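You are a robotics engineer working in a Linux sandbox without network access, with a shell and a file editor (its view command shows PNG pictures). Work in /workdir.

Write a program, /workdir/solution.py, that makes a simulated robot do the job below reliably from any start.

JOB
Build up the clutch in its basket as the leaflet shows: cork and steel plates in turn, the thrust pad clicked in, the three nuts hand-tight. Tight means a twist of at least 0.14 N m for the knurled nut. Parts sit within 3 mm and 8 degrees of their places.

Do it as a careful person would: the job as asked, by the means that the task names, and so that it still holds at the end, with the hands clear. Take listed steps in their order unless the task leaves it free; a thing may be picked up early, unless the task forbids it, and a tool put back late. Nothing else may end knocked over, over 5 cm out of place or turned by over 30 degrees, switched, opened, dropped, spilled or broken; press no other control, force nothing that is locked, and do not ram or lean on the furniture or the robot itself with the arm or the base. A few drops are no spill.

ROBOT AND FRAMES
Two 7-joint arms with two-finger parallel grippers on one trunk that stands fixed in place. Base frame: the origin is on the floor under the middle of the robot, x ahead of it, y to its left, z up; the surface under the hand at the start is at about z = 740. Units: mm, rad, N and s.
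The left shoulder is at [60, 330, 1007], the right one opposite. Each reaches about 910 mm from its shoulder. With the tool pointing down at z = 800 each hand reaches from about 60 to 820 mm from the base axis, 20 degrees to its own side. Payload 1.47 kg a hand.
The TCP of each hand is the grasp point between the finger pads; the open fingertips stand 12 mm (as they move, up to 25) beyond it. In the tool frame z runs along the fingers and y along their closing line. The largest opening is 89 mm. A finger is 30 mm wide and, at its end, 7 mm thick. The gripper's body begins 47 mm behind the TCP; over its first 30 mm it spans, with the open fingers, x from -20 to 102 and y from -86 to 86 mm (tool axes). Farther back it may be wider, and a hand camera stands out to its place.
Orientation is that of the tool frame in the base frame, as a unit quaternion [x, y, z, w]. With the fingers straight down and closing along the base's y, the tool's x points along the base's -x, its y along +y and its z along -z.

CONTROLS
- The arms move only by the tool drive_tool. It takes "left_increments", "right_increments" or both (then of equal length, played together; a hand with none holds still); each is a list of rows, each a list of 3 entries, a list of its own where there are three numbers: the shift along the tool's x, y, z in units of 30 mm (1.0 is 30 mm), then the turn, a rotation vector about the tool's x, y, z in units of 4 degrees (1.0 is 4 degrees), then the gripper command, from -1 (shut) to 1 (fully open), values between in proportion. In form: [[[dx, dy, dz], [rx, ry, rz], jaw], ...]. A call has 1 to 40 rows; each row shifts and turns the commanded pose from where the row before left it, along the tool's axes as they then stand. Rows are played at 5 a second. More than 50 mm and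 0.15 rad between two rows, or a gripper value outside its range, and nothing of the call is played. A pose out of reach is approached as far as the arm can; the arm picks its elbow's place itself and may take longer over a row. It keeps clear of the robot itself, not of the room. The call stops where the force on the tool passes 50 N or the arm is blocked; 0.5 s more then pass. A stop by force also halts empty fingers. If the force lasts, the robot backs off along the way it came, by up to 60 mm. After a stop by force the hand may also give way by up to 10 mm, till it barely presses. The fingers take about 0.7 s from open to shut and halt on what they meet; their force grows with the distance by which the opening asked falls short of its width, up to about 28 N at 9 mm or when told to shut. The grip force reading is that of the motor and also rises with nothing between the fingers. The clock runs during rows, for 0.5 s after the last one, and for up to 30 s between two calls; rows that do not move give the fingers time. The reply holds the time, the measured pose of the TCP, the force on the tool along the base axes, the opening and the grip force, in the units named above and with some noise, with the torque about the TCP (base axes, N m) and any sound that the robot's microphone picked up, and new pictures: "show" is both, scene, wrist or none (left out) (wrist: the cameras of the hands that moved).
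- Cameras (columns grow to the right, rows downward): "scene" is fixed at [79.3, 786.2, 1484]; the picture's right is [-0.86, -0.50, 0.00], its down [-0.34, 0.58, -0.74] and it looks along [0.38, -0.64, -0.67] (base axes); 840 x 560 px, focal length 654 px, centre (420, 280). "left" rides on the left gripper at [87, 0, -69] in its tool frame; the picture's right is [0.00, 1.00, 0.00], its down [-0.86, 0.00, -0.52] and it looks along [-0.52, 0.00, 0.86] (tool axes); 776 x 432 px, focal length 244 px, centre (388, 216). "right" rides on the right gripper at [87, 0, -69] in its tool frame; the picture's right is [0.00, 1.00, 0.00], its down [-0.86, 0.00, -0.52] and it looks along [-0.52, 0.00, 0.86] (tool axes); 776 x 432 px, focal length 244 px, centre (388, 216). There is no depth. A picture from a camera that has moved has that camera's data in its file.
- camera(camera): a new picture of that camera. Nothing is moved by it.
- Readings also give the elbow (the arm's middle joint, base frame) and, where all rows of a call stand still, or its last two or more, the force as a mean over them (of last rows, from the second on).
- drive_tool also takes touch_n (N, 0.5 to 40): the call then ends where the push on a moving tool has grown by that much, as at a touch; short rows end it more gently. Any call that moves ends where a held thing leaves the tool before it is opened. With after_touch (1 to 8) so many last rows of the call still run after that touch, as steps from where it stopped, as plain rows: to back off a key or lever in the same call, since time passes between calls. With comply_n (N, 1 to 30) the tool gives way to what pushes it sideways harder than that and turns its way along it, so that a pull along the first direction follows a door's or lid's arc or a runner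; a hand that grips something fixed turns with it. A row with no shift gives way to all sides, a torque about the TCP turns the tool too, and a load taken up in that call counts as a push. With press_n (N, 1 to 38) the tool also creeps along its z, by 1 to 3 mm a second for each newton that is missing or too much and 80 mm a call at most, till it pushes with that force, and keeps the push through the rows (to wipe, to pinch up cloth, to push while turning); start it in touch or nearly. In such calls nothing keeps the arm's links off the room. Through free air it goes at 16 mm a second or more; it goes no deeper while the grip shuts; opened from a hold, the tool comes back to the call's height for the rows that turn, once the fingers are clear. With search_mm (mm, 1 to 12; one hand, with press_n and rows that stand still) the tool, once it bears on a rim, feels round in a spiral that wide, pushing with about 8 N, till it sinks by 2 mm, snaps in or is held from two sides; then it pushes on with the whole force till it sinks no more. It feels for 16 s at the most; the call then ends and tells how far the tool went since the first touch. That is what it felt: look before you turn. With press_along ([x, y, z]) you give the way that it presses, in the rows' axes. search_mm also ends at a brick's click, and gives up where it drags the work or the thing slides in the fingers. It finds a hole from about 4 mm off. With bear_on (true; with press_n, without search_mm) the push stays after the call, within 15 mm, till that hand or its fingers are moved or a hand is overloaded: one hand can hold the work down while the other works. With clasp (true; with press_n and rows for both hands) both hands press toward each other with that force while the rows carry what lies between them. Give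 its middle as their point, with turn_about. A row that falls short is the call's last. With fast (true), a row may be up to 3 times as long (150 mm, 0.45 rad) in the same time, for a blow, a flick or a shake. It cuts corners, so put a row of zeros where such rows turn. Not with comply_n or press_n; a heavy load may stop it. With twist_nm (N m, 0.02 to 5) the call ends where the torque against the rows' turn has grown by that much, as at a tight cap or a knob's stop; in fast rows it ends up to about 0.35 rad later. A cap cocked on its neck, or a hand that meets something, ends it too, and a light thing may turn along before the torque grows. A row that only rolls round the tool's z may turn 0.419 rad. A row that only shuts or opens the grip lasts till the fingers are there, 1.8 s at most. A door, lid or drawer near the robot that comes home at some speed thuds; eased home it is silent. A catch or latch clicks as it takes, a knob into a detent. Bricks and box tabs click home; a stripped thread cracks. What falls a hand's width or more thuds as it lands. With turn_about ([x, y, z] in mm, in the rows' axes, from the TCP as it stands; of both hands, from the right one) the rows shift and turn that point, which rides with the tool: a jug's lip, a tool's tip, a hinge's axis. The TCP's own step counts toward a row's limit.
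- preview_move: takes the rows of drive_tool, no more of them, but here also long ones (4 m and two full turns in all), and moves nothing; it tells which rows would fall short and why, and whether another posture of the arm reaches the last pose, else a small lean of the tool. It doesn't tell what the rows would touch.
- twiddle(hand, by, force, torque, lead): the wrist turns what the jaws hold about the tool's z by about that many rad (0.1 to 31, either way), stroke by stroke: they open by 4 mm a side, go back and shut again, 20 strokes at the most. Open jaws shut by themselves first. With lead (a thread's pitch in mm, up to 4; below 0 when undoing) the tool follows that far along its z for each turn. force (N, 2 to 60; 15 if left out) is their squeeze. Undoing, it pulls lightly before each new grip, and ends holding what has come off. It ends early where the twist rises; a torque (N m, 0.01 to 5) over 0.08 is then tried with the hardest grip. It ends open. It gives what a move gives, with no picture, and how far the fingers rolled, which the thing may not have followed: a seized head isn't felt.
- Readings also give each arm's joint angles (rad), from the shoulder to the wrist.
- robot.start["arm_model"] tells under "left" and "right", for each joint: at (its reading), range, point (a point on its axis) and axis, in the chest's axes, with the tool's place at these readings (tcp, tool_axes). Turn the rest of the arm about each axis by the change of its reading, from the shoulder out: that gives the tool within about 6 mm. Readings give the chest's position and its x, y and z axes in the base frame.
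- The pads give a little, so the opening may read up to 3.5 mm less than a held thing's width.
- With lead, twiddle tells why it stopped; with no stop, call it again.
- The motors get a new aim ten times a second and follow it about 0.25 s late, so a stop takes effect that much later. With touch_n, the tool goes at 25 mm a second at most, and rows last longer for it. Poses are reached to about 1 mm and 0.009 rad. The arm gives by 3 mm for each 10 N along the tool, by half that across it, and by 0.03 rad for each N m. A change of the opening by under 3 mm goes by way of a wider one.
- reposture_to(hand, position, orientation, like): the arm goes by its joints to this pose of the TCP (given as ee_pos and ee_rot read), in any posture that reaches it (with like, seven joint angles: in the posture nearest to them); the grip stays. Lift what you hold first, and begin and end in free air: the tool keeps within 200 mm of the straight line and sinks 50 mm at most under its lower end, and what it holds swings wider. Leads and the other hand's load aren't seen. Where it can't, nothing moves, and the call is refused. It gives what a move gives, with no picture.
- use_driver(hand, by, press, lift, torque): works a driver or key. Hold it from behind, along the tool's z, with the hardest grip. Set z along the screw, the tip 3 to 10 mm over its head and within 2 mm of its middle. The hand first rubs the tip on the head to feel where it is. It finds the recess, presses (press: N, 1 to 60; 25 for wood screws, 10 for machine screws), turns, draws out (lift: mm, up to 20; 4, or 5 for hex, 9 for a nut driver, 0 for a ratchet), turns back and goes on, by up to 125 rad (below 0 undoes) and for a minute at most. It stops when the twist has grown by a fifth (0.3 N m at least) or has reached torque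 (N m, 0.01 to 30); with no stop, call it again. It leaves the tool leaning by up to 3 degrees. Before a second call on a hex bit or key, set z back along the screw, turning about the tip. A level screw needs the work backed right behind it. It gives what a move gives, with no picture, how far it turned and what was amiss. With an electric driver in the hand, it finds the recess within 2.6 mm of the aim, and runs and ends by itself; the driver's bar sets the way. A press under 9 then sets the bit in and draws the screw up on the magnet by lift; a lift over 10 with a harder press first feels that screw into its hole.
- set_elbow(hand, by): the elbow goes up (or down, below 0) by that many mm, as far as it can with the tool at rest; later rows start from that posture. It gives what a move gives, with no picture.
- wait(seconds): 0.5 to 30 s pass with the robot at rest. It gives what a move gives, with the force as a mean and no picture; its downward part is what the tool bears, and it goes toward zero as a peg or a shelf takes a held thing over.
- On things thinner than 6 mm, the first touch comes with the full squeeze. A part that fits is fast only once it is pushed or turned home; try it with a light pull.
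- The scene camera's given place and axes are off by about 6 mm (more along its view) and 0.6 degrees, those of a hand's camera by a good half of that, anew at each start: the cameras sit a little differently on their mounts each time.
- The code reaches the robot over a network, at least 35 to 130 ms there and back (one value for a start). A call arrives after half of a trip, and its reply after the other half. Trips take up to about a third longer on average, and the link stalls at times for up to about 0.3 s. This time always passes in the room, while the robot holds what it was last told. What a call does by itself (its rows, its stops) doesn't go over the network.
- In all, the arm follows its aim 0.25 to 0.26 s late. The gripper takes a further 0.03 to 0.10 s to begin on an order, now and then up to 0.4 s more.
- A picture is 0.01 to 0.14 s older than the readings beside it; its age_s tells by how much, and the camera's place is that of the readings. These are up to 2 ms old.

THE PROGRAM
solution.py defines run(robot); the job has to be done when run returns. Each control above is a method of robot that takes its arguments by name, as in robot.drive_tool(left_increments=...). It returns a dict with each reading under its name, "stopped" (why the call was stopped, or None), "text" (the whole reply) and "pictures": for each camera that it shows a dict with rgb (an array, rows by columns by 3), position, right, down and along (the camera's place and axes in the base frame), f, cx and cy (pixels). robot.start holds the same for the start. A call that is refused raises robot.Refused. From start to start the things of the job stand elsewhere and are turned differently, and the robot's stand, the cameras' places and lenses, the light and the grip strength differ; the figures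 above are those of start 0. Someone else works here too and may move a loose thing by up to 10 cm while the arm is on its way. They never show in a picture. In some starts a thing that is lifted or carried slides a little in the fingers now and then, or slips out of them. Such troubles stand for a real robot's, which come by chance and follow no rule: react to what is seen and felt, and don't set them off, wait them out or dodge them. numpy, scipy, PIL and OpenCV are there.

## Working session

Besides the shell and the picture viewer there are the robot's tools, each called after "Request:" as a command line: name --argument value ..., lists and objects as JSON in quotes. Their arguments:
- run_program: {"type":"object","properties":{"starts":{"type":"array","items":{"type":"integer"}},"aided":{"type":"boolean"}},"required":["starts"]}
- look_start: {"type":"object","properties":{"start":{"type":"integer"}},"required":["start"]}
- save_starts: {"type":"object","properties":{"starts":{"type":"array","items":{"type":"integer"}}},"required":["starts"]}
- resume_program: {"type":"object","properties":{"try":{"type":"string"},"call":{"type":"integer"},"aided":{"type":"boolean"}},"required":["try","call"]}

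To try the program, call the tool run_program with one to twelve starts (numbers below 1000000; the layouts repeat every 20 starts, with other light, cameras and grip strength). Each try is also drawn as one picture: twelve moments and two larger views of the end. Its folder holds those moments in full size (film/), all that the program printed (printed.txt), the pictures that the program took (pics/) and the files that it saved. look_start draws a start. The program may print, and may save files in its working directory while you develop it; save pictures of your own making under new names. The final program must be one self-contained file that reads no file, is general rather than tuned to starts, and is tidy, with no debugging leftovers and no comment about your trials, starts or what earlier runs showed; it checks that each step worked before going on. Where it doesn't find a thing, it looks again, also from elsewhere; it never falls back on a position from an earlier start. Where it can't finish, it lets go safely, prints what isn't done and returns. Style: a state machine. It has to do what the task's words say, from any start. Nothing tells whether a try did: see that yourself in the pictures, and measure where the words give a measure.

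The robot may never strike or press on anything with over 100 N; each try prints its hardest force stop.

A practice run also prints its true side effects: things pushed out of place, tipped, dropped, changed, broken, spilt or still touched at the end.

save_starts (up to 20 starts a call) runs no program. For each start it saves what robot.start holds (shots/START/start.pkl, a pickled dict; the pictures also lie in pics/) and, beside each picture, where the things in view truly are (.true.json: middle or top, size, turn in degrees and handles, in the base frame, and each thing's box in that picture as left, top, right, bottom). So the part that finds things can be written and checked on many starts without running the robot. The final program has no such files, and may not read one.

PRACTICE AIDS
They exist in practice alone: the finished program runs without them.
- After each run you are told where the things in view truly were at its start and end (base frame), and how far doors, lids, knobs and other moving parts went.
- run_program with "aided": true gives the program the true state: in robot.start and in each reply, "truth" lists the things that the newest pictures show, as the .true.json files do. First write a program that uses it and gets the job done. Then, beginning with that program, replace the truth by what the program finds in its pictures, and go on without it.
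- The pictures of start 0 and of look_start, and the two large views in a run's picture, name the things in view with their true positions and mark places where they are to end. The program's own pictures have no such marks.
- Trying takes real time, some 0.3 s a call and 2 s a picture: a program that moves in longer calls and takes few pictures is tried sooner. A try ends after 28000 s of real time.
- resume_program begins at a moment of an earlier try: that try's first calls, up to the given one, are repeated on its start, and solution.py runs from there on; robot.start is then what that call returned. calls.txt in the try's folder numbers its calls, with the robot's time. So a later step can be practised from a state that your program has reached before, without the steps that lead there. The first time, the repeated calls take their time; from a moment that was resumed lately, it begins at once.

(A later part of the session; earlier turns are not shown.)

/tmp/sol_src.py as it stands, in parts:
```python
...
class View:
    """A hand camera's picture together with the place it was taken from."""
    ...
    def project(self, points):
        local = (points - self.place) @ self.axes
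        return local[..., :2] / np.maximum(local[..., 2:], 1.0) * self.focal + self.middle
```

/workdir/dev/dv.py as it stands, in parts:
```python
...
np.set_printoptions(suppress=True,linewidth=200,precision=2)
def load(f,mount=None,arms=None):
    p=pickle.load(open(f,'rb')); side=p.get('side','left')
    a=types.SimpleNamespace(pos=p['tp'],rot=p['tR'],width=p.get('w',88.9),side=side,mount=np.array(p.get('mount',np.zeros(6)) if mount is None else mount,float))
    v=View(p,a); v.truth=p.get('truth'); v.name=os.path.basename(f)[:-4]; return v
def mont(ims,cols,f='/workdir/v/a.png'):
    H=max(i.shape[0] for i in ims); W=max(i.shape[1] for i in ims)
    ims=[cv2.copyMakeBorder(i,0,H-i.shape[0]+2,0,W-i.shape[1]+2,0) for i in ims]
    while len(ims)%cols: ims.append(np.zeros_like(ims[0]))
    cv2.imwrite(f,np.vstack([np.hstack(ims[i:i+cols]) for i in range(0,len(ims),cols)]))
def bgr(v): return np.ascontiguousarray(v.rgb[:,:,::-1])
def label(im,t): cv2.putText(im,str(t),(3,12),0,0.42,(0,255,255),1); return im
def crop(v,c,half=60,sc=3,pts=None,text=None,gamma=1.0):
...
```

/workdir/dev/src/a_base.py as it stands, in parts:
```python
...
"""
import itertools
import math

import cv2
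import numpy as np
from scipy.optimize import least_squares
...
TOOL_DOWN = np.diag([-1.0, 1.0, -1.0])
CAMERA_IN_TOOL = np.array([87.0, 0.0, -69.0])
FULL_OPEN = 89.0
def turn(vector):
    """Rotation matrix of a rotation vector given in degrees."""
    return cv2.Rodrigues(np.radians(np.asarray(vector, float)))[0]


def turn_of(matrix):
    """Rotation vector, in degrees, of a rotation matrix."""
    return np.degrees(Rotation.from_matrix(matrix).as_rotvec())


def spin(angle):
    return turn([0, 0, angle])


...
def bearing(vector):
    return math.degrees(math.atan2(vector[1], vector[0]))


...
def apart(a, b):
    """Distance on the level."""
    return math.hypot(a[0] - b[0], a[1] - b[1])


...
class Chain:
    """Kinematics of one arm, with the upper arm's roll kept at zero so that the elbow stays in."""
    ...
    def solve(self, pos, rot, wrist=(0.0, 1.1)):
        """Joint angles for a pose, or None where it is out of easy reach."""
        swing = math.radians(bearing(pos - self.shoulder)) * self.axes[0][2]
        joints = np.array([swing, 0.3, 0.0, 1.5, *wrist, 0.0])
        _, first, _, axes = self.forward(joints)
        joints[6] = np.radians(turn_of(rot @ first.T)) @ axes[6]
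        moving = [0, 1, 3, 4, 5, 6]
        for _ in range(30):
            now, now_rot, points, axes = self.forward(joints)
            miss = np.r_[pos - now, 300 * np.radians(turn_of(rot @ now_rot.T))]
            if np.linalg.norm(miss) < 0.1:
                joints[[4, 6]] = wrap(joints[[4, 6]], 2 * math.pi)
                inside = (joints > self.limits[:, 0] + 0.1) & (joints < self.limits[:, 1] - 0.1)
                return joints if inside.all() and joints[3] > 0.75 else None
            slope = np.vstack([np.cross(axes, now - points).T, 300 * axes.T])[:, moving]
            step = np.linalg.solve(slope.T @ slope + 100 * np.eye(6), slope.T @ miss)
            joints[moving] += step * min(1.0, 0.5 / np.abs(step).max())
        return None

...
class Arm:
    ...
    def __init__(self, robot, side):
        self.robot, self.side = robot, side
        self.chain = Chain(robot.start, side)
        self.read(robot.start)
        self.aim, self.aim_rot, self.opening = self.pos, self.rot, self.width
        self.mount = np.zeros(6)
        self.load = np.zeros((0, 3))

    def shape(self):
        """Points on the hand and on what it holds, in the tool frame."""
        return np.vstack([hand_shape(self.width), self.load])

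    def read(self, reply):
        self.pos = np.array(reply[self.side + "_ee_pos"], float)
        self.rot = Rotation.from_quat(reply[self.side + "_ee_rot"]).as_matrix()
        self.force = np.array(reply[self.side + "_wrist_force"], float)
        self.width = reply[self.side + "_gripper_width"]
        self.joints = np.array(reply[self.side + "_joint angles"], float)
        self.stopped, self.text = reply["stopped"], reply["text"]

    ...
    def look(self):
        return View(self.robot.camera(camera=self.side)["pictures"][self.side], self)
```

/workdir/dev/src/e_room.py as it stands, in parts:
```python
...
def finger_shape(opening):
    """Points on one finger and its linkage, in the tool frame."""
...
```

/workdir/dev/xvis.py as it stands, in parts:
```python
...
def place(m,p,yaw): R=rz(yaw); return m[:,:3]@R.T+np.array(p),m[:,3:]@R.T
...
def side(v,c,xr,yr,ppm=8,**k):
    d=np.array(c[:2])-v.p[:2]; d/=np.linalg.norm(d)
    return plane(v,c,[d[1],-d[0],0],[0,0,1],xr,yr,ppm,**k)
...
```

```bash
cd /workdir/dev && grep -n -B3 -A2 -e 'REFUSED' -e 'stopped' ../runs/012_start35/log.txt | cut -c1-330; ls -la --time-style=full-iso ../runs/012_start35 | sed -n '4p;$p'; cat > show.py <<'EOF'
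from dv import *
def data(d):
    idx,T=pickle.load(open(d+'/index.pkl','rb')); return idx,T
if __name__=='__main__':
  ims=[]
  for d in sys.argv[1:]:
    idx,T=data(d)
    for name,t,ns in idx:
        if name in('clutch spring','knurled nut','thrust pad') and (t['tilt'] not in(0,) or name=='thrust pad'):
            for n in (ns+ns)[:3]:
                v=load(f'{d}/v{n:04d}.pkl'); ims.append(crop(v,t['centre'],42,3,text=f"{d[-2:]} {name[-6:]} {t['tilt']} {t['yaw']}"))
  mont(ims,6)
EOF
python3 show.py ../runs/012_start27 ../runs/012_start35
```

```text
57-57 camera {camera: right}
58-58 drv {right: 3} t64.3 p[277.5,-363.1,920.3] ypr[-60.9,-0.1,0.3] f[-0.5,-1.2,-0.5] w88.8
59-59 reposture_to {hand: right} t67.5 p[226.2,-332.6,920.5] ypr[178.9,0.2,0.1] f[0.2,-0.1,-0.3] w88.8
60:60 drv {right: 3} t69.2 p[224.0,-334.2,841.6] ypr[178.5,-0.6,-0.3] f[0.2,-0.5,0.4] w88.8 | the right forearm leant on something, up to 41 N | stopped in row 3 (right hand): the arm was blocked (forearm on something outside); the commanded pose is now the measured one
61:61 drv {right: 3} t70.9 p[221.9,-334.1,844.9] ypr[178.1,-0.9,-0.3] f[-0.1,-0.1,-0.8] w88.8 | the right forearm leant on something, up to 71 N | stopped in row 2 (right hand): the arm was blocked (forearm on something outside); the commanded pose is now the measured one
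62-62 reposture_to {hand: right} t72.4 p[234.9,-332.4,920.4] ypr[179.1,0.0,0.3] f[0.2,-0.1,-0.2] w88.8
63-63 drv {right: 3} t73.6 p[234.6,-332.8,858.0] ypr[179.1,-0.1,0.2] f[0.2,-0.1,0.1] w88.8
--
153-153 drv {left: 3} t238.4 p[238.0,316.5,805.9] ypr[44.2,0.3,-0.1] f[0.7,-0.3,-0.3] w88.7
154-154 camera {camera: left}
155-155 drv {left: 6} t240.4 p[238.0,317.4,959.6] ypr[44.2,-0.2,-0.1] f[0.4,-0.5,0.8] w88.7
156:REFUSED reposture_to it found no way there; nothing moved
157:REFUSED reposture_to it found no way there; nothing moved
158-156 reposture_to {hand: left} t243.2 p[184.0,294.6,920.4] ypr[164.1,-0.1,0.1] f[1.1,-0.3,0.6] w88.7
159-157 drv {left: 3} t244.4 p[184.8,295.0,878.6] ypr[164.1,-0.1,0.0] f[0.1,0.4,-0.4] w88.7 | left hand out of reach, approached as far as the arm can: row 3 (row 3: the arm would meet the robot's body; short by 20.0 mm and 0.0 rad)
-rw-r--r--  1 agent agent    3461 1970-01-01 00:00:00.000000000 +0000 calls.txt
-rw-r--r--  1 agent agent 1008553 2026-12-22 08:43:17.282020508 +0000 v0162.pkl
```

View /workdir/v/a.png

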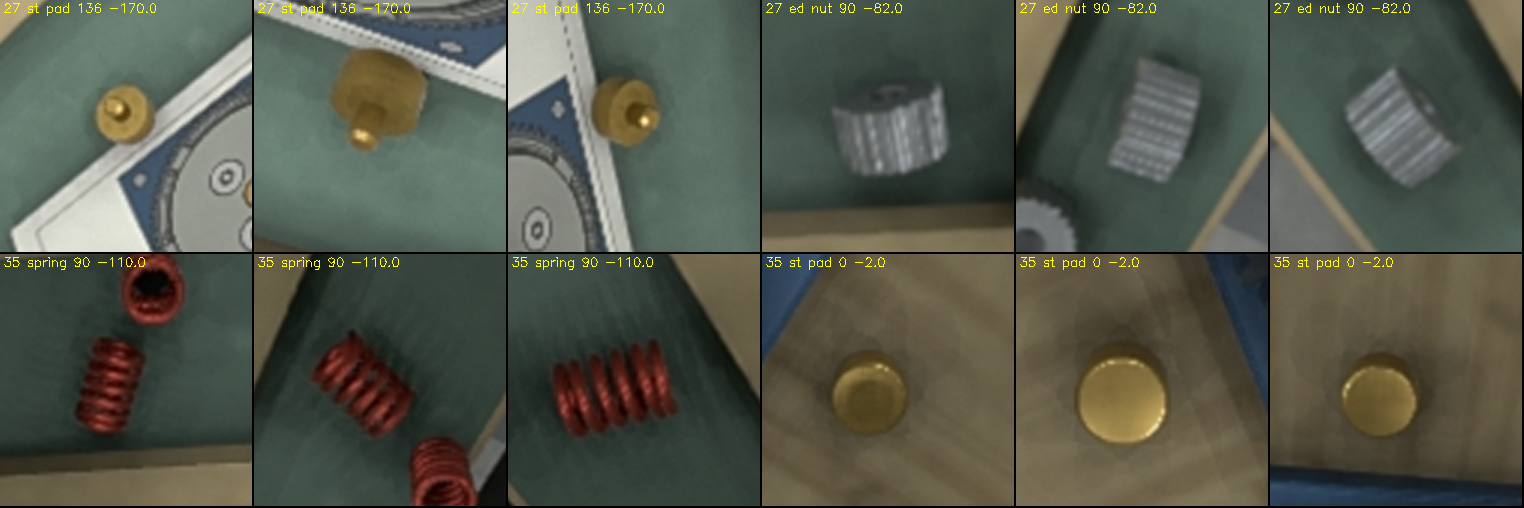

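```bash
cd /workdir/dev && python3 - <<'EOF'
from dv import *
from show import data
def lc(c): c=np.asarray(c,float); return np.array([np.log(c[0]/c[1]),np.log(c[2]/c[1]),c[1]/100])
for d in ('../runs/012_start27','../runs/012_start35'):
    idx,T=data(d); B=[t for t in T if 'basket' in t['name']][0]['centre']
    g=np.stack(np.meshgrid(np.arange(-200,90,5.)+B[0],np.arange(-390,390,5.)+B[1],[752.]),-1).reshape(-1,3)
    g2=np.stack(np.meshgrid(np.r_[-250,-240,-230,110,120,130]+B[0],np.arange(-390,390,3.)+B[1],[740.]),-1).reshape(-1,3)
    ns=[n for a,t,m in idx for n in m]
    for n in ns[::4]:
        v=load(f'{d}/v{n:04d}.pkl'); out=[]
        for G in (g,g2):
            u=v.project(G).round().astype(int); ok=(u[:,0]>0)&(u[:,0]<775)&(u[:,1]>0)&(u[:,1]<260)
            out.append(lc(np.median(v.rgb[u[ok,1],u[ok,0]],0)) if ok.sum()>20 else None)
        print(d[-2:],n,v.arm.side[0],'wood',out[0],'green',out[1],'body',lc(np.median(v.rgb[415:430,300:480].reshape(-1,3),0)),'all',lc(v.rgb.reshape(-1,3).mean(0)))
EOF
```

```text
27 5 r wood [ 0.1  -0.25  1.58] green [-0.2  -0.1   1.23] body [-0.03 -0.    2.32] all [-0.03 -0.08  1.28]
27 13 r wood [ 0.08 -0.25  1.37] green None body [-0.03 -0.03  1.55] all [ 0.01 -0.14  1.24]
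27 22 l wood [ 0.11 -0.27  1.1 ] green [-0.2  -0.09  0.92] body [ 0.  -0.1  1.2] all [-0.01 -0.11  1.13]
27 30 l wood [ 0.11 -0.27  1.21] green [-0.21 -0.12  1.06] body [-0.03 -0.05  1.14] all [-0.02 -0.1   1.04]
27 39 r wood [ 0.07 -0.24  1.43] green None body [-0.03 -0.04  1.54] all [ 0.02 -0.13  1.39]
27 47 r wood [ 0.08 -0.25  1.6 ] green [-0.18 -0.1   1.25] body [-0.01 -0.03  2.31] all [ 0.   -0.11  1.33]
27 55 r wood [ 0.09 -0.25  1.55] green [-0.19 -0.1   1.27] body [-0.01 -0.03  2.02] all [-0.03 -0.11  1.21]
27 63 r wood [ 0.11 -0.23  1.58] green [-0.19 -0.11  1.27] body [-0.04 -0.02  1.71] all [-0.01 -0.14  1.3 ]
27 74 l wood [ 0.08 -0.25  1.13] green [-0.21 -0.1   0.91] body [ 0.04 -0.15  1.12] all [ 0.01 -0.15  1.02]
27 82 l wood [ 0.1  -0.26  1.19] green [-0.22 -0.1   0.97] body [ 0.   -0.07  1.18] all [ 0.03 -0.15  0.91]
27 90 l wood [ 0.1  -0.24  1.04] green [-0.22 -0.1   0.98] body [ 0.03 -0.13  1.15] all [ 0.01 -0.14  1.  ]
27 98 l wood [ 0.09 -0.27  1.24] green [-0.21 -0.1   0.96] body [ 0.   -0.09  1.09] all [ 0.01 -0.11  0.93]
27 112 l wood [ 0.09 -0.23  0.91] green [-0.19 -0.1   0.81] body [ 0.   -0.06  1.05] all [-0.01 -0.07  1.01]
27 121 l wood [ 0.08 -0.25  1.14] green [-0.2  -0.11  0.98] body [ 0.03 -0.12  1.07] all [ 0.02 -0.12  1.14]
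27 129 l wood [ 0.1  -0.23  1.11] green [-0.01 -0.25  1.12] body [ 0.03 -0.11  1.17] all [ 0.06 -0.17  0.95]
27 141 l wood [ 0.11 -0.26  1.12] green [-0.21 -0.11  0.99] body [ 0.03 -0.11  1.13] all [ 0.02 -0.13  1.06]
27 150 l wood [ 0.12 -0.23  1.06] green [-0.2  -0.12  0.81] body [ 0.04 -0.14  1.1 ] all [ 0.02 -0.14  1.  ]
35 5 r wood [ 0.08 -0.25  0.94] green [-0.24 -0.1   0.75] body [-0.05  0.    1.44] all [-0.05 -0.08  0.79]
35 13 r wood [ 0.08 -0.25  0.94] green None body [-0.05 -0.03  1.13] all [-0.01 -0.13  0.87]
35 22 l wood [ 0.1  -0.26  1.  ] green [-0.21 -0.11  0.83] body [-0.02 -0.03  1.45] all [-0.   -0.11  1.04]
35 30 l wood [ 0.11 -0.28  1.05] green [-0.21 -0.12  0.97] body [ 0.08 -0.12  1.1 ] all [-0.02 -0.11  0.95]
35 39 r wood [ 0.08 -0.25  0.87] green [-0.11 -0.1   0.66] body [-0.04 -0.05  0.99] all [ 0.01 -0.14  0.86]
35 49 r wood [ 0.08 -0.27  0.94] green [-0.22 -0.11  0.73] body [-0.04 -0.02  1.31] all [-0.02 -0.11  0.8 ]
35 64 r wood [ 0.1  -0.28  0.97] green [-0.22 -0.1   0.81] body [-0.03 -0.02  1.25] all [-0.06 -0.09  0.78]
35 74 r wood [ 0.09 -0.25  0.89] green [-0.24 -0.09  0.71] body [-0.05 -0.02  0.94] all [-0.03 -0.16  0.73]
35 84 l wood [ 0.09 -0.21  1.01] green [-0.2  -0.1   0.83] body [ 0.18 -0.18  0.86] all [ 0.02 -0.15  0.87]
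35 92 l wood [ 0.1  -0.28  0.98] green [ 0.04 -0.2   0.95] body [-0.04 -0.01  1.39] all [ 0.01 -0.15  0.9 ]
35 100 l wood [ 0.1  -0.29  1.08] green [-0.22 -0.11  0.86] body [-0.11 -0.07  0.85] all [-0.   -0.19  0.89]
35 108 l wood [ 0.09 -0.23  0.87] green [-0.21 -0.1   0.72] body [-0.05 -0.01  0.7 ] all [ 0.   -0.12  0.67]
35 116 l wood [ 0.11 -0.32  0.91] green [-0.18 -0.1   0.73] body [-0.05 -0.02  0.66] all [-0.   -0.12  0.74]
35 124 l wood [ 0.08 -0.28  1.07] green [-0.21 -0.11  0.83] body [-0.02 -0.04  1.48] all [ 0.03 -0.18  0.93]
35 133 l wood [ 0.09 -0.23  0.96] green None body [-0.04 -0.01  0.75] all [ 0.05 -0.17  0.85]
35 144 l wood [ 0.1  -0.21  0.94] green [-0.19 -0.1   0.81] body [-0.2  -0.11  0.9 ] all [ 0.01 -0.11  1.02]
35 154 l wood [ 0.1  -0.29  1.07] green [-0.2  -0.1   0.61] body [-0.21 -0.11  0.74] all [ 0.01 -0.15  0.76]
```

```bash
cd /workdir/dev && python3 - <<'EOF'
from dv import *
import json
def lc(c): c=np.asarray(c,float); return np.array([np.log(c[0]/c[1]),np.log(c[2]/c[1]),c[1]/100])
rows=[]
for s in sorted(os.listdir('../shots'),key=int):
    st=pickle.load(open(f'../shots/{s}/start.pkl','rb')); T=json.load(open(f'../shots/{s}/pics/000_scene.true.json'))['things']
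    B=[t for t in T if 'basket' in t['name']][0]['centre']
    g=np.stack(np.meshgrid(np.arange(-200,90,5.)+B[0],np.arange(-390,390,5.)+B[1],[752.]),-1).reshape(-1,3)
    g2=np.stack(np.meshgrid(np.r_[110,120,130,200,250]+B[0],np.r_[-450:-280:3,170:450:3]+B[1],[740.]),-1).reshape(-1,3)
    for side in('left','right'):
        v=View(st['pictures'][side],types.SimpleNamespace(pos=0,rot=0,width=0,mount=np.zeros(6))); out=[]
        for G in (g,g2):
            u=v.project(G).round().astype(int); ok=(u[:,0]>0)&(u[:,0]<775)&(u[:,1]>0)&(u[:,1]<260)
            out.append(lc(np.median(v.rgb[u[ok,1],u[ok,0]],0)) if ok.sum()>20 else np.full(3,np.nan))
        rows.append(np.r_[out[0],out[1],out[0][:2]-out[1][:2]])
rows=np.array(rows); print(np.nanpercentile(rows,[0,5,25,50,75,95,100],axis=0))
ims=[]
for s in (1,2,4,8,10,13,14,16,19,48,30,20):
    ims.append(label(cv2.resize(cv2.imread(f'../shots/{s}/pics/000_left.png'),None,fx=.6,fy=.6,interpolation=cv2.INTER_AREA),s))
mont(ims,3)
EOF
```

```text
[[-0.02 -0.32  0.93 -0.33 -0.19  0.78  0.1  -0.18]
 [ 0.03 -0.3   0.98 -0.29 -0.17  0.81  0.22 -0.17]
 [ 0.07 -0.26  1.08 -0.23 -0.12  0.85  0.29 -0.16]
 [ 0.09 -0.24  1.17 -0.22 -0.1   0.94  0.3  -0.15]
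 [ 0.11 -0.21  1.24 -0.18 -0.06  1.02  0.31 -0.14]
 [ 0.14 -0.19  1.42 -0.1  -0.03  1.13  0.32 -0.09]
 [ 0.17 -0.18  1.57 -0.02 -0.03  1.27  0.32 -0.06]]
```

View /workdir/v/a.png

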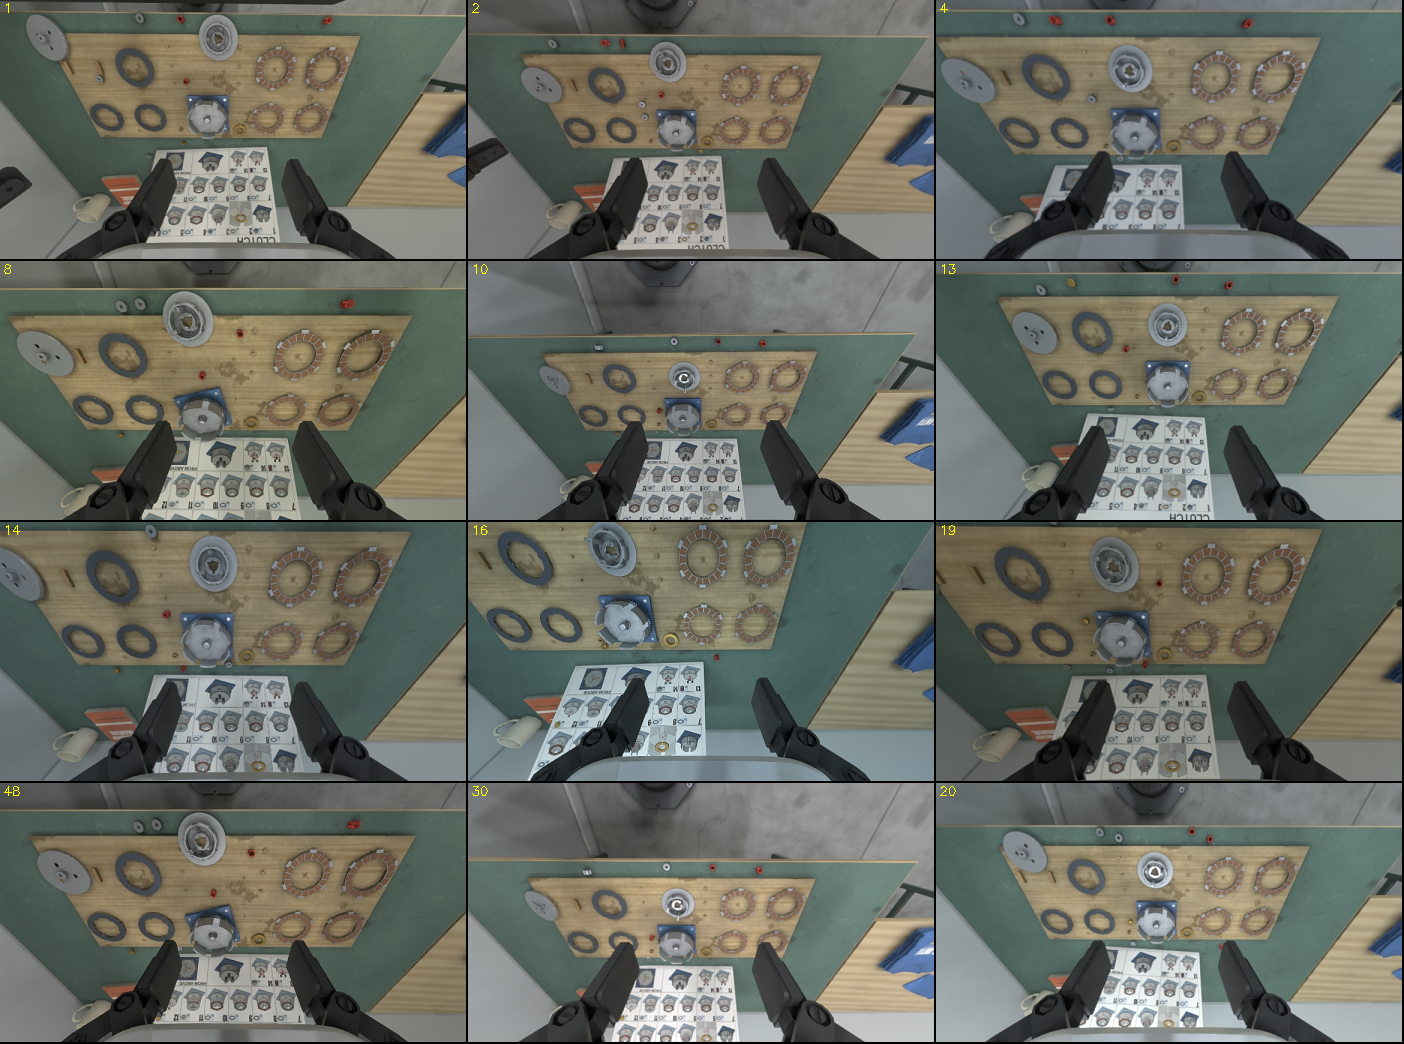

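```bash
cd /workdir/dev && python3 - <<'EOF'
from dv import *
for s in sorted(os.listdir('../shots'),key=int):
    st=pickle.load(open(f'../shots/{s}/start.pkl','rb')); o=[]
    for side in('left','right'):
        p=st['pictures'][side]; R=Rotation.from_quat(st[side+'_ee_rot']).as_matrix()
        A=R.T@np.array([p['right'],p['down'],p['along']]).T
        o+=[(R.T@(p['position']-st[side+'_ee_pos'])).round(1),round(np.degrees(np.arctan2(-A[0,2],A[2,2])),1),round(np.degrees(A[1,2]),1),round(np.degrees(A[1,1]),1),p['f'],p['cx'],p['cy']]
    print(s,*o)
EOF
```

```text
0 [ 87.3  -0.3 -69.9] 31.1 -0.0 0.1 243.7 388.0 216.0 [ 86.5   0.4 -68.9] 31.2 -0.0 0.1 243.7 388.0 216.0
1 [ 87.1   0.  -69.7] 31.1 0.0 -0.1 243.7 388.0 216.0 [ 86.    0.3 -68.7] 31.2 0.0 -0.1 243.7 388.0 216.0
2 [ 86.1  -0.5 -69.8] 31.2 0.2 0.1 243.7 388.0 216.0 [ 87.1   0.  -68.8] 31.2 0.1 0.0 243.7 388.0 216.0
3 [ 87.1  -0.5 -69.6] 31.1 -0.0 0.1 243.7 388.0 216.0 [ 86.6   0.7 -69.2] 31.1 -0.0 0.1 243.7 388.0 216.0
4 [ 86.6  -0.1 -69.6] 31.2 0.0 -0.0 243.7 388.0 216.0 [ 87.6  -0.2 -68.8] 31.2 -0.0 -0.0 243.7 388.0 216.0
5 [ 86.8  -0.3 -69.8] 31.1 -0.0 0.0 243.7 388.0 216.0 [ 86.6   0.7 -69. ] 31.1 -0.0 0.0 243.7 388.0 216.0
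6 [ 86.8  -0.7 -70.1] 31.1 -0.1 0.1 243.7 388.0 216.0 [ 86.6   0.5 -69. ] 31.2 -0.1 0.1 243.7 388.0 216.0
7 [ 86.1  -0.1 -69.6] 31.2 -0.0 -0.1 243.7 388.0 216.0 [ 87.2  -0.4 -69. ] 31.2 -0.0 -0.1 243.7 388.0 216.0
8 [ 86.1  -0.2 -70. ] 31.1 0.0 0.1 243.7 388.0 216.0 [ 87.4   0.  -69. ] 31.1 -0.0 0.1 243.7 388.0 216.0
9 [ 87.5   0.5 -69.7] 31.2 0.0 -0.0 243.7 388.0 216.0 [ 86.2  -0.6 -69.1] 31.1 -0.0 -0.0 243.7 388.0 216.0
10 [ 87.   -0.3 -70. ] 31.1 -0.0 0.1 243.7 388.0 216.0 [ 86.1   0.5 -68.5] 31.0 -0.0 0.1 243.7 388.0 216.0
11 [ 87.2  -0.2 -70. ] 31.1 0.0 0.1 243.7 388.0 216.0 [ 86.2   0.2 -69. ] 31.1 0.0 0.0 243.7 388.0 216.0
12 [ 86.6  -0.5 -70. ] 31.2 -0.1 0.1 243.7 388.0 216.0 [ 87.1   0.6 -68.7] 31.2 -0.1 0.1 243.7 388.0 216.0
13 [ 87.4  -0.2 -69.8] 31.1 0.1 -0.0 243.7 388.0 216.0 [ 86.   -0.1 -69. ] 31.1 0.1 0.0 243.7 388.0 216.0
14 [ 87.2  -0.1 -70.1] 31.1 -0.1 -0.1 243.7 388.0 216.0 [ 86.3   0.7 -69. ] 31.1 -0.1 -0.1 243.7 388.0 216.0
15 [ 86.1   0.1 -70.2] 31.1 0.0 0.1 243.7 388.0 216.0 [ 87.2  -0.3 -68.9] 31.2 0.0 0.1 243.7 388.0 216.0
16 [ 86.3  -0.3 -69.9] 31.1 -0.0 0.1 243.7 388.0 216.0 [ 87.4   0.3 -68.9] 31.2 0.0 0.0 243.7 388.0 216.0
17 [ 86.2  -0.3 -69.9] 31.2 -0.1 0.1 243.7 388.0 216.0 [ 87.3  -0.2 -69.1] 31.2 -0.0 0.1 243.7 388.0 216.0
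18 [ 86.8   0.4 -69.8] 31.2 0.0 0.0 243.7 388.0 216.0 [ 86.7  -0.8 -68.9] 31.2 0.1 0.1 243.7 388.0 216.0
19 [ 86.7   0.3 -69.8] 31.2 -0.0 0.1 243.7 388.0 216.0 [ 86.2  -0.4 -69.3] 31.1 -0.0 0.1 243.7 388.0 216.0
20 [ 86.8  -0.5 -69.9] 31.1 0.0 -0.1 243.7 388.0 216.0 [ 86.6   0.5 -68.8] 31.2 0.0 0.0 243.7 388.0 216.0
21 [ 86.7  -0.8 -69.9] 31.1 0.0 -0.0 243.7 388.0 216.0 [ 87.    0.7 -68.9] 31.1 0.0 -0.0 243.7 388.0 216.0
27 [ 86.6  -0.5 -69.8] 31.1 -0.0 0.0 243.7 388.0 216.0 [ 87.    0.1 -68.9] 31.1 -0.0 0.0 243.7 388.0 216.0
30 [ 86.8  -0.3 -70.1] 31.1 -0.0 0.0 243.7 388.0 216.0 [ 86.7   0.4 -69.1] 31.1 -0.0 0.0 243.7 388.0 216.0
35 [ 86.4  -0.5 -69.7] 31.1 0.0 0.0 243.7 388.0 216.0 [ 87.1   0.5 -68.7] 31.1 0.0 0.0 243.7 388.0 216.0
48 [ 86.6  -0.9 -69.7] 31.2 0.1 -0.0 243.7 388.0 216.0 [ 86.9   0.9 -68.9] 31.2 0.0 -0.1 243.7 388.0 216.0
```

```bash
cd /workdir/dev && python3 - <<'EOF'
from dv import *
for d in ('../runs/012_start27','../runs/012_start35'):
  for f in sorted(glob.glob(d+'/v*.pkl'))[::3]:
    v=load(f); print(v.name,v.arm.side[0],v.tool_pos.round(),round(bearing(-v.tool_rot[:,0])),'tool',v.tool_rot.T@(v.place-v.tool_pos),'base',v.place-v.tool_pos-v.tool_rot@[86.8,0,-69.4])
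EOF
```

```text
v0005 r [ 270. -289.  925.] -3 tool [ 87.     0.22 -69.14] base [-0.19  0.23 -0.26]
v0011 r [590. -68. 925.] 0 tool [ 86.86  -0.49 -68.97] base [-0.06 -0.49 -0.43]
v0018 l [270. 130. 925.] 0 tool [ 86.34   0.08 -69.93] base [0.46 0.08 0.53]
v0024 l [590. 329. 925.] 14 tool [ 86.79  -0.54 -69.82] base [ 0.14 -0.52  0.42]
v0030 l [271. 500. 925.] 53 tool [ 87.02  -0.65 -69.35] base [ 0.39 -0.57 -0.04]
v0037 r [ 402. -117.  832.] 5 tool [ 87.12   0.49 -69.06] base [-0.36  0.47 -0.34]
v0043 r [ 349. -153.  832.] -115 tool [ 86.58  -0.72 -69.1 ] base [-0.75  0.11 -0.3 ]
v0049 r [344. -90. 832.] 124 tool [ 86.12   0.42 -69.03] base [-0.73  0.33 -0.37]
v0055 r [ 336. -284.  839.] -171 tool [ 86.21  -0.34 -68.71] base [-0.63  0.24 -0.69]
v0061 r [ 480. -265.  837.] -171 tool [ 86.5   -0.39 -69.01] base [-0.36  0.33 -0.39]
v0067 r [ 593. -141.  807.] -161 tool [ 86.41  -0.6  -69.27] base [-0.57  0.43 -0.13]
v0076 l [ 357. -116.  848.] -26 tool [ 86.01  -0.19 -69.7 ] base [ 0.41 -0.42  0.64]
v0082 l [361. -51. 828.] 94 tool [ 87.02  -0.24 -69.41] base [ 0.25 -0.17  0.12]
v0088 l [ 372. -115.  848.] -146 tool [ 86.42   0.13 -69.52] base [-0.16 -0.26  0.29]
v0094 l [ 506. -153.  837.] -105 tool [ 86.09   0.44 -69.73] base [ 0.24 -0.8   0.33]
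v0100 l [ 242. -110.  806.] -123 tool [ 86.71   0.45 -69.92] base [ 0.33 -0.32  0.52]
v0112 l [602. -31. 808.] -90 tool [ 86.1   0.3 -68.8] base [ 0.29 -0.7  -0.6 ]
v0119 l [317.  11. 857.] -107 tool [ 86.55   0.39 -69.8 ] base [ 0.3  -0.36  0.39]
v0125 l [500.  35. 885.] -91 tool [ 86.41   0.33 -69.5 ] base [ 0.32 -0.39  0.1 ]
v0132 l [449. 125. 843.] -84 tool [ 86.31   0.14 -69.72] base [ 0.19 -0.48  0.32]
v0141 l [494. 129. 844.] -81 tool [ 86.22   0.19 -69.45] base [ 0.28 -0.55  0.05]
v0148 l [565. 137. 843.] -78 tool [ 86.19   0.36 -69.68] base [ 0.48 -0.52  0.27]
v0154 l [375. 227. 837.] -73 tool [ 86.21   0.15 -69.56] base [ 0.32 -0.52  0.16]
v0005 r [ 270. -290.  925.] -3 tool [ 87.07   0.28 -68.81] base [-0.25  0.29 -0.59]
v0011 r [548. -70. 925.] 0 tool [ 87.14   0.26 -68.73] base [-0.34  0.27 -0.67]
v0018 l [270. 130. 924.] 0 tool [ 86.3   -0.21 -70.  ] base [ 0.5  -0.21  0.6 ]
v0024 l [549. 328. 925.] 14 tool [ 86.42  -0.32 -69.84] base [ 0.45 -0.23  0.44]
v0030 l [270. 500. 925.] 53 tool [ 87.09  -0.91 -69.56] base [ 0.55 -0.77  0.17]
v0037 r [ 360. -109.  832.] 9 tool [ 86.84   0.48 -68.87] base [-0.12  0.47 -0.53]
v0043 r [ 311. -149.  832.] -111 tool [ 86.67  -0.75 -69.04] base [-0.75  0.14 -0.36]
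v0051 r [300. -86. 832.] 129 tool [ 86.06   1.01 -68.85] base [-1.25 -0.06 -0.55]
v0064 r [ 235. -333.  858.] 179 tool [ 86.16  -0.5  -69.77] base [-0.63  0.51  0.37]
v0072 r [ 438. -261.  837.] -170 tool [ 86.4   -0.5  -69.09] base [-0.49  0.42 -0.31]
v0080 l [ 315. -111.  848.] -29 tool [ 85.71  -0.34 -69.37] base [ 0.69 -0.77  0.49]
v0086 l [323. -46. 828.] 90 tool [ 87.53   0.13 -69.44] base [-0.12 -0.63  0.38]
v0092 l [ 331. -111.  848.] -150 tool [ 86.5    0.53 -70.06] base [ 0.3  -0.43  0.72]
v0098 l [ 464. -148.  836.] -107 tool [ 86.56   0.47 -69.8 ] base [ 0.38 -0.37  0.4 ]
v0104 l [250. -54. 813.] -119 tool [ 86.34   0.38 -69.91] base [ 0.11 -0.58  0.51]
v0110 l [200. -38. 803.] -124 tool [ 86.36   0.6  -69.81] base [ 0.25 -0.7   0.41]
v0116 l [173. -26. 806.] -127 tool [ 86.22   0.75 -69.82] base [ 0.26 -0.92  0.42]
v0122 l [457.  40. 885.] -92 tool [ 86.2    0.35 -69.67] base [ 0.33 -0.62  0.27]
v0128 l [296.  42. 857.] -106 tool [ 86.22   0.51 -69.6 ] base [ 0.33 -0.7   0.2 ]
v0137 l [432. 125. 840.] -85 tool [ 86.42  -0.05 -69.62] base [-0.01 -0.38  0.22]
v0144 l [523. 142. 843.] -79 tool [ 86.21   0.04 -69.68] base [ 0.16 -0.57  0.28]
v0150 l [334. 232. 838.] -74 tool [ 86.28   0.21 -69.84] base [ 0.35 -0.44  0.44]
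v0162 l [218. 247. 807.] -76 tool [ 86.09   0.13 -70.02] base [ 0.3  -0.66  0.62]
```

```bash
cd /workdir/dev && python3 - <<'EOF'
from dv import *
for d in ('../runs/012_start27','../runs/012_start35'):
  V=[load(f) for f in sorted(glob.glob(d+'/v*.pkl'))]
  for side in('left','right'):
    W=[v for v in V if v.arm.side==side]
    M=Rotation.from_matrix([v.tool_rot.T@v.axes for v in W]).mean().as_matrix()
    A=np.vstack([np.c_[v.axes@M.T,np.eye(3)] for v in W]); b=np.concatenate([v.place-v.tool_pos for v in W])
    x=np.linalg.lstsq(A,b,rcond=None)[0]; print(side,x,(A@x-b).reshape(-1,3).std(0),np.degrees(np.arctan2(-M[0,2],M[2,2])).round(3),M[1].round(4), np.std([turn_of(v.tool_rot.T@v.axes@M.T) for v in W],0))
EOF
```

```text
left [ 86.68   0.01 -69.32   0.14  -0.44   0.38] [0.19 0.17 0.25] 31.127 [ 1. -0. -0.] [0.08 0.06 0.05]
right [ 86.62  -0.04 -69.08  -0.48   0.24  -0.01] [0.19 0.22 0.25] 31.114 [ 1. -0. -0.] [0.06 0.09 0.05]
left [ 86.64  -0.02 -68.85   0.19  -0.45   0.93] [0.19 0.17 0.24] 31.136 [ 1. -0. -0.] [0.07 0.08 0.06]
right [ 86.65   0.04 -69.65  -0.61   0.4   -0.72] [0.23 0.2  0.23] 31.129 [ 1.  0. -0.] [0.08 0.06 0.04]
```

```bash
cd /workdir/dev && cat > /tmp/c.py <<'EOF'
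from dv import *
from show import data
S={}
for d in ('../runs/012_start27','../runs/012_start35'):
    idx,T=data(d); B=[t for t in T if 'basket' in t['name']][0]['centre']
    g=np.stack(np.meshgrid(np.arange(-200,90,5.)+B[0],np.arange(-390,390,5.)+B[1],[752.]),-1).reshape(-1,3)
    for name,t,ns in idx:
      for n in ns:
        v=load(f'{d}/v{n:04d}.pkl'); L=np.log(cv2.GaussianBlur(v.rgb.astype(np.float32),(0,0),0.7)+6); C=np.dstack([L[...,0]-L[...,1],L[...,2]-L[...,1],L[...,1]])
        def samp(P):
            u=v.project(P).round().astype(int); ok=(u[:,0]>0)&(u[:,0]<775)&(u[:,1]>0)&(u[:,1]<255); return C[u[ok,1],u[ok,0]]
        def ring(c,r0,r1,z):
            a=np.random.rand(300)*6.283; r=np.random.uniform(r0,r1,300); return np.c_[c[0]+r*np.cos(a),c[1]+r*np.sin(a),np.full(300,z)]
        if name=='survey':
            S.setdefault('wood',[]).append(samp(g)[::10]); S.setdefault('green',[]).append(samp(np.stack(np.meshgrid(np.r_[-250,-240,-230,110,120,130]+B[0],np.arange(-390,390,3.)+B[1],[740.]),-1).reshape(-1,3)))
            continue
        c=t['centre']; top=t['foot_top_z'][1]
        r={'cork plate':(39,46,top),'steel plate':(38,46,top),'pressure plate':(28,44,top-14),'clutch hub':(38,46,755),'thrust washer':(15,19,top),'thrust pad':(0,5,c[2]+3),'clutch spring':(0,5,c[2]),'knurled nut':(4,7,c[2]+3),'clutch basket':(20,40,786)}[t['name']]
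        S.setdefault(t['name'],[]).append(samp(ring(c,*r)))
        if 'basket' in t['name']: S.setdefault('blue',[]).append(samp(np.array([[c[0]+s*58,c[1]+u*(36+k),764] for s in(1,-1) for u in(1,-1) for k in range(8)],float)))
im=np.zeros((700,1100,3),np.uint8); cols=np.random.RandomState(3).randint(70,255,(20,3))
for (k,s),col in zip(S.items(),cols):
    s=np.vstack(s); print(k,len(s),np.percentile(s,[10,50,90],axis=0).T.round(2).tolist())
EOF
PYTHONPATH=. python3 /tmp/c.py
```

```text
Traceback (most recent call last):
  File "/tmp/c.py", line 1, in <module>
    from dv import *
  File "/workdir/dev/dv.py", line 2, in <module>
    import numpy as np, cv2
ModuleNotFoundError: No module named 'cv2'
```

```bash
cd /workdir/dev && echo $PYTHONPATH; cp /tmp/c.py t.py; python3 t.py
```

```text
wood 9807 [[-0.05, 0.1, 0.13], [-0.3, -0.26, 0.01], [4.34, 4.73, 5.05]]
green 11585 [[-0.21, -0.2, -0.05], [-0.11, -0.1, -0.08], [4.36, 4.61, 4.91]]
steel plate 13200 [[-0.11, -0.09, -0.06], [0.02, 0.07, 0.09], [4.23, 4.56, 4.99]]
pressure plate 1800 [[-0.07, -0.04, -0.03], [-0.02, -0.01, -0.0], [4.57, 4.9, 5.32]]
thrust pad 1800 [[0.12, 0.16, 0.19], [-0.65, -0.56, -0.38], [4.38, 4.69, 4.98]]
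knurled nut 1800 [[-0.06, -0.04, 0.01], [-0.09, -0.0, 0.01], [4.09, 4.69, 4.92]]
clutch spring 5400 [[0.21, 0.75, 0.96], [-0.29, -0.2, -0.13], [3.02, 3.7, 4.14]]
clutch hub 1800 [[-0.05, -0.04, -0.03], [-0.01, 0.0, 0.01], [4.71, 4.92, 5.12]]
clutch basket 1800 [[-0.05, -0.04, -0.03], [-0.01, 0.0, 0.01], [4.68, 4.92, 5.14]]
blue 192 [[-0.29, -0.16, -0.04], [-0.01, 0.17, 0.24], [4.38, 4.55, 4.86]]
thrust washer 1800 [[0.15, 0.17, 0.19], [-0.61, -0.55, -0.49], [4.3, 4.76, 5.04]]
cork plate 1800 [[0.04, 0.26, 0.28], [-0.32, -0.27, -0.05], [4.2, 4.45, 4.74]]
```

```bash
cd /workdir/dev && python3 - <<'EOF'
f='src/a_base.py'; s=open(f).read()
s=s.replace('''import itertools
import math
''','''import itertools
import math
from collections import namedtuple
from functools import cached_property
''')
s=s.replace("CAMERA_IN_TOOL = np.array([87.0, 0.0, -69.0])","CAMERA_IN_TOOL = np.array([86.65, 0.0, -69.2])\nCAMERA_PITCH = 31.13")
s=s.replace('''                return joints if inside.all() and joints[3] > 0.75 else None
''','''                unfolded = 0.75 < joints[3] < 2.98 and apart(points[6], self.shoulder) > 225
                return joints if inside.all() and unfolded else None
''')
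s=s.replace('''        self.chain = Chain(robot.start, side)
        self.read(robot.start)
''','''        self.chain = Chain(robot.start, side)
        self.bias = np.zeros(3)
        self.read(robot.start)
''')
s=s.replace('''        self.mount = np.zeros(6)
''','''        self.mount, self.cast = np.zeros(6), np.zeros(2)
''')
s=s.replace('''"_ee_pos"], float)''','''"_ee_pos"]) + self.bias''')
s=s.replace('''        return View(self.robot.camera(camera=self.side)["pictures"][self.side], self)
''','''        view = View(self.robot.camera(camera=self.side)["pictures"][self.side], self)
        offset = 0.3 * np.clip(view.tool_pos - self.pos, -1, 1)
        self.bias, self.pos = self.bias + offset, self.pos + offset
        return view
''')
open(f,'w').write(s)
EOF
cat > src/b_view.py <<'EOF'

# ---------------------------------------------------------------- pictures

WOOD, MAT, METAL, BRASS, RED, BLUE, CORK, HIDDEN = range(8)
TINTS = np.array([(0.10, -0.26), (-0.20, -0.10), (-0.05, 0.02), (0.17, -0.52),
                  (0.60, -0.20), (-0.27, 0.22), (0.26, -0.27)], np.float32)  # log R/G, log B/G


def nearest_tint(tint):
    return np.argmin([((tint - known) ** 2).sum(-1) for known in TINTS], axis=0).astype(np.uint8)


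class View:
    """A hand camera's picture together with the place it was taken from."""

    def __init__(self, picture, arm):
        self.picture, self.arm, self.opening = picture, arm, arm.width
        self.rgb, self.focal = picture["rgb"], picture["f"]
        self.middle = np.array([picture["cx"], picture["cy"]]) - 0.5
        given = np.array([picture[name] for name in ("right", "down", "along")], float).T
        self.given_axes = Rotation.from_matrix(given).as_matrix()
        self.tool_rot = self.given_axes @ spin(-90) @ turn([0, CAMERA_PITCH, 0])
        self.tool_pos = picture["position"] - self.tool_rot @ CAMERA_IN_TOOL
        self.remount(arm.mount)

    def remount(self, mount):
        """Corrects the camera's given place by a shift and a turn in its own axes."""
        self.place = self.picture["position"] + self.given_axes @ mount[:3]
        self.axes = self.given_axes @ turn(mount[3:])

    def project(self, points):
        local = (points - self.place) @ self.axes
        return local[..., :2] / np.maximum(local[..., 2:], 1.0) * self.focal + self.middle

    def sample(self, image, pixels, smooth=True, outside=0):
        """The image's values at an array of pixel places."""
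        grid = pixels.astype(np.float32).reshape(len(pixels), -1, 2)
        values = cv2.remap(image, grid, None, cv2.INTER_LINEAR if smooth else cv2.INTER_NEAREST,
                           borderMode=cv2.BORDER_CONSTANT, borderValue=(outside,) * 4)
        return values.reshape(pixels.shape[:-1] + image.shape[2:])

    @cached_property
    def covered(self):
        """Mask of the pixels that the gripper fills."""
        mask = np.zeros(self.rgb.shape[:2], np.uint8)
        mask[375:] = 1
        for points, side in itertools.product(finger_shape(self.opening), (1, -1)):
            pixels = self.project((points * [1, side, 1]) @ self.tool_rot.T + self.tool_pos)
            cv2.fillConvexPoly(mask, cv2.convexHull(pixels.round().astype(np.int32)), 1)
        return cv2.dilate(mask, np.ones((5, 5), np.uint8))

    @cached_property
    def shades(self):
        """The picture, lightly smoothed, with its dark tones spread."""
        return cv2.GaussianBlur(np.sqrt(self.rgb.astype(np.float32) * 255), (0, 0), 0.6)

    @cached_property
    def tint(self):
        """Each pixel's colour without its brightness, balanced on the board and the mat."""
        logs = np.log(cv2.GaussianBlur(self.rgb.astype(np.float32), (0, 0), 0.7) + 6)
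        tint = logs[..., ::2] - logs[..., 1:2]
        some, cast = tint[:260:4, ::4].reshape(-1, 2), self.arm.cast
        for wanted in ([WOOD], [WOOD], [WOOD, MAT], [WOOD, MAT]):
            colours = nearest_tint(some - cast)
            known = np.isin(colours, wanted)
            if known.mean() > 0.1:
                cast = np.median(some[known] - TINTS[colours[known]], axis=0)
        self.arm.cast = (self.arm.cast + cast) / 2
        return tint - cast.astype(np.float32)

    @cached_property
    def colours(self):
        return np.where(self.covered, HIDDEN, nearest_tint(self.tint)).astype(np.uint8)

    def colours_at(self, points):
        return self.sample(self.colours, self.project(points), smooth=False, outside=HIDDEN)

    def slant(self, points):
        """Tangent of the angle between the line of sight and the vertical."""
        sight = points - self.place
        return np.hypot(sight[..., 0], sight[..., 1]) / -sight[..., 2]


def level_grid(low, high, z, gap):
    """Points on a level, as an image whose rows run along x and columns along y."""
    xs, ys = np.meshgrid(np.arange(low[0], high[0], gap), np.arange(low[1], high[1], gap), indexing="ij")
    return np.stack([xs, ys, np.full_like(xs, z)], -1)

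EOF
cat > src/c_spot.py <<'EOF'

# ---------------------------------------------------------------- the parts, and spotting them

# colour and band (inner and outer radius) as seen from above; height, and usual level over the table
Kind = namedtuple("Kind", "name colour inner outer height level")
BASKET = Kind("basket", METAL, 0, 55, 64, 55)
WASHER = Kind("thrust washer", BRASS, 12.5, 21, 4, 22)
HUB = Kind("hub", METAL, 0, 49, 58, 18)
CORK_PLATE = Kind("cork plate", CORK, 35.5, 49, 3, 22)
STEEL_PLATE = Kind("steel plate", METAL, 35, 49, 2, 21)
PRESSURE_PLATE = Kind("pressure plate", METAL, 0, 49, 18, 20)
PAD = Kind("thrust pad", BRASS, 0, 8, 15, 15)
SPRING = Kind("spring", RED, 0, 7, 20, 15)
NUT = Kind("nut", METAL, 0, 9.5, 11, 13)
SMALL = (PAD, SPRING, NUT)
KINDS = (BASKET, WASHER, HUB, CORK_PLATE, STEEL_PLATE, PRESSURE_PLATE) + SMALL


def band_mean(image, seen, inner, outer):
    """Mean of the image over a band round each pixel, and the share of the band that is seen."""
    span = np.arange(-math.ceil(outer), math.ceil(outer) + 1)
    radius = np.hypot(*np.meshgrid(span, span))
    band = ((radius >= inner) & (radius <= outer)).astype(np.float32)
    share, total = (cv2.filter2D(i.astype(np.float32), -1, band / band.sum(), borderType=cv2.BORDER_CONSTANT)
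                    for i in (seen, image * seen))
    return total / np.maximum(share, 0.05), share


def spot(view, kind, table):
    """Places in one view that look like this kind of part, as (score, point) pairs."""
    gap = 1.0 if kind.outer < 15 else 2.0
    reach = min(300.0, 1.4 * (view.place[2] - table) + kind.outer)
    grid = level_grid(view.place - reach, view.place + reach, table + kind.level, gap)
    colours = view.colours_at(grid)
    seen, match = colours != HIDDEN, colours == kind.colour

    def mean(image, inner, outer):
        return band_mean(image, seen, inner / gap, outer / gap)

    score, share = mean(match, kind.inner + 2 if kind.inner else 0, kind.outer - 2)
    if kind is BASKET:
        score = score * np.minimum(mean(colours == BLUE, 52, 80)[0] / 0.1, 1)
    else:
        around = mean(match, kind.outer + 6, kind.outer + 12)[0]
        score -= np.maximum(around, mean(match, 0, kind.inner - 5)[0]) if kind.inner else around
    if kind in (HUB, PRESSURE_PLATE):
        bright = np.log(view.sample(view.shades[..., 1], view.project(grid)) + 1)
        rough = mean(np.abs(bright - cv2.blur(bright, (5, 5))), 28, 38)[0]
        score *= np.clip(0.5 + (rough - 0.02) * (50 if kind is HUB else -50), 0.4, 1)
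        score -= 3 * mean(colours == BLUE, 50, 75)[0]
    score[(share < 0.8) | (view.slant(grid) > 1.15)] = 0
    width = int(kind.outer / gap) * 2 + 1
    peaks = (score > 0.3) & (score >= cv2.dilate(score, np.ones((width, width), np.uint8)))
    return list(zip(score[peaks], grid[peaks]))


def gather(views, kind, table):
    """The likely places of this kind of part over several views, the best first."""
    found = [(score / (1 + 0.3 * view.slant(point) ** 2), point)
             for view in views for score, point in spot(view, kind, table)]
    places = []
    for score, point in sorted(found, key=lambda pair: -pair[0]):
        if all(apart(point, other) > 1.2 * kind.outer + 7 for _, other in places):
            places.append((score, point))
    return places

EOF
python3 - <<'EOF'
f='dv.py'; s=open(f).read()
s=s.replace("side=side,mount","side=side,cast=CAST.setdefault((os.path.dirname(f),side),np.zeros(2)),mount").replace("def load(","CAST={}\ndef load(")
s+='''
PAL=np.array([(90,140,180),(70,110,50),(200,200,200),(0,220,255),(0,0,255),(255,80,0),(40,70,150),(0,0,0)],np.uint8)
def data(d): return pickle.load(open(d+'/index.pkl','rb'))
'''
open(f,'w').write(s)
EOF
cat > t.py <<'EOF'
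from dv import *
ims=[]
for d in ('../runs/012_start27','../runs/012_start35'):
    idx,T=data(d); V=[load(f'{d}/v{ns[0]:04d}.pkl') for a,t,ns in idx if a=='survey']
    print(V[0].tool_pos-V[0].arm.pos, turn_of(V[0].tool_rot.T@V[0].arm.rot))
    for k in KINDS:
        t0=time.time(); g=gather(V,k,740.); print(k.name,round(time.time()-t0,1),[(round(float(s),2),int(p[0]),int(p[1])) for s,p in g][:9])
    for v in V[3],V[6]: ims+=[bgr(v),np.where(v.covered[...,None],bgr(v),PAL[v.colours])]
mont([cv2.resize(i,None,fx=.9,fy=.9,interpolation=cv2.INTER_AREA) for i in ims],2)
EOF
python3 t.py
```

```text
[-0.35  0.23 -0.07] [-0.02 -0.01  0.02]
basket 1.2 [(0.98, 493, 73), (0.61, 694, -8), (0.45, 636, -91), (0.38, 358, 22), (0.35, 608, 133), (0.31, 568, -35), (0.29, 692, -148)]
thrust washer 0.3 [(0.98, 555, 169)]
hub 0.7 [(0.92, 325, 47), (0.61, 366, -292), (0.49, 510, -261), (0.48, 360, -119), (0.39, 514, -119), (0.38, 527, 35), (0.37, 201, 416), (0.36, 196, 184), (0.35, 672, 203)]
cork plate 0.5 [(0.7, 362, 260), (0.68, 514, 259), (0.68, 362, 400), (0.68, 514, 401)]
steel plate 0.5 [(1.0, 510, -261), (0.98, 510, -120), (0.98, 360, -119)]
pressure plate 0.6 [(0.98, 364, -278), (0.37, 325, 47), (0.33, 186, -326), (0.32, 512, -128), (0.32, 190, -128), (0.29, 370, 713), (0.29, 184, 7), (0.28, 184, 191), (0.25, 204, 639)]
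thrust pad 0.9 [(0.91, 624, -127), (0.73, 545, 162), (0.72, 543, 181), (0.72, 575, 177), (0.7, 561, 156), (0.45, 554, -35), (0.28, 514, 221), (0.24, 679, -86)]
spring 0.6 [(0.94, 445, 158), (0.93, 596, 6), (0.89, 492, 164), (0.33, 742, 188)]
nut 0.9 [(0.97, 260, -74), (0.96, 267, -42), (0.94, 264, -209), (0.73, 346, -81), (0.73, 492, -153), (0.72, 531, -85), (0.72, 500, -301), (0.72, 483, -90), (0.72, 321, -105)]
[-0.5   0.35 -0.51] [ 0.03 -0.08  0.  ]
basket 1.1 [(0.98, 457, 74), (0.6, 647, 184), (0.54, 549, 97), (0.53, 323, 83), (0.49, 623, 86), (0.22, 521, 211)]
thrust washer 0.3 [(0.97, 517, 170)]
hub 0.6 [(0.93, 307, 71), (0.81, 254, -318), (0.55, 582, 6), (0.5, 470, -253), (0.48, 320, -111), (0.41, 469, -112), (0.38, 487, 34), (0.38, 154, 354), (0.36, 159, 448)]
cork plate 0.5 [(0.69, 324, 403), (0.69, 475, 260), (0.67, 323, 263), (0.67, 475, 402)]
steel plate 0.5 [(1.0, 470, -253), (0.99, 320, -111), (0.99, 469, -112)]
pressure plate 0.6 [(0.93, 254, -328), (0.37, 307, 71), (0.3, 471, -120), (0.27, 333, 712), (0.23, 171, 648)]
thrust pad 0.9 [(0.99, 429, 155), (0.73, 538, 174), (0.72, 503, 179), (0.71, 508, 160), (0.65, 524, 146), (0.54, 511, -31), (0.53, 542, 151), (0.43, 311, -287), (0.39, 476, 218)]
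spring 0.6 [(0.97, 218, -4), (0.89, 196, 4), (0.89, 206, 283), (0.58, 192, -10), (0.36, 702, 319)]
nut 0.9 [(0.98, 227, -75), (0.96, 250, -219), (0.95, 265, -14), (0.85, 274, -31), (0.74, 315, -71), (0.73, 349, -82), (0.73, 489, -76), (0.73, 442, -82), (0.73, 457, -293)]
```

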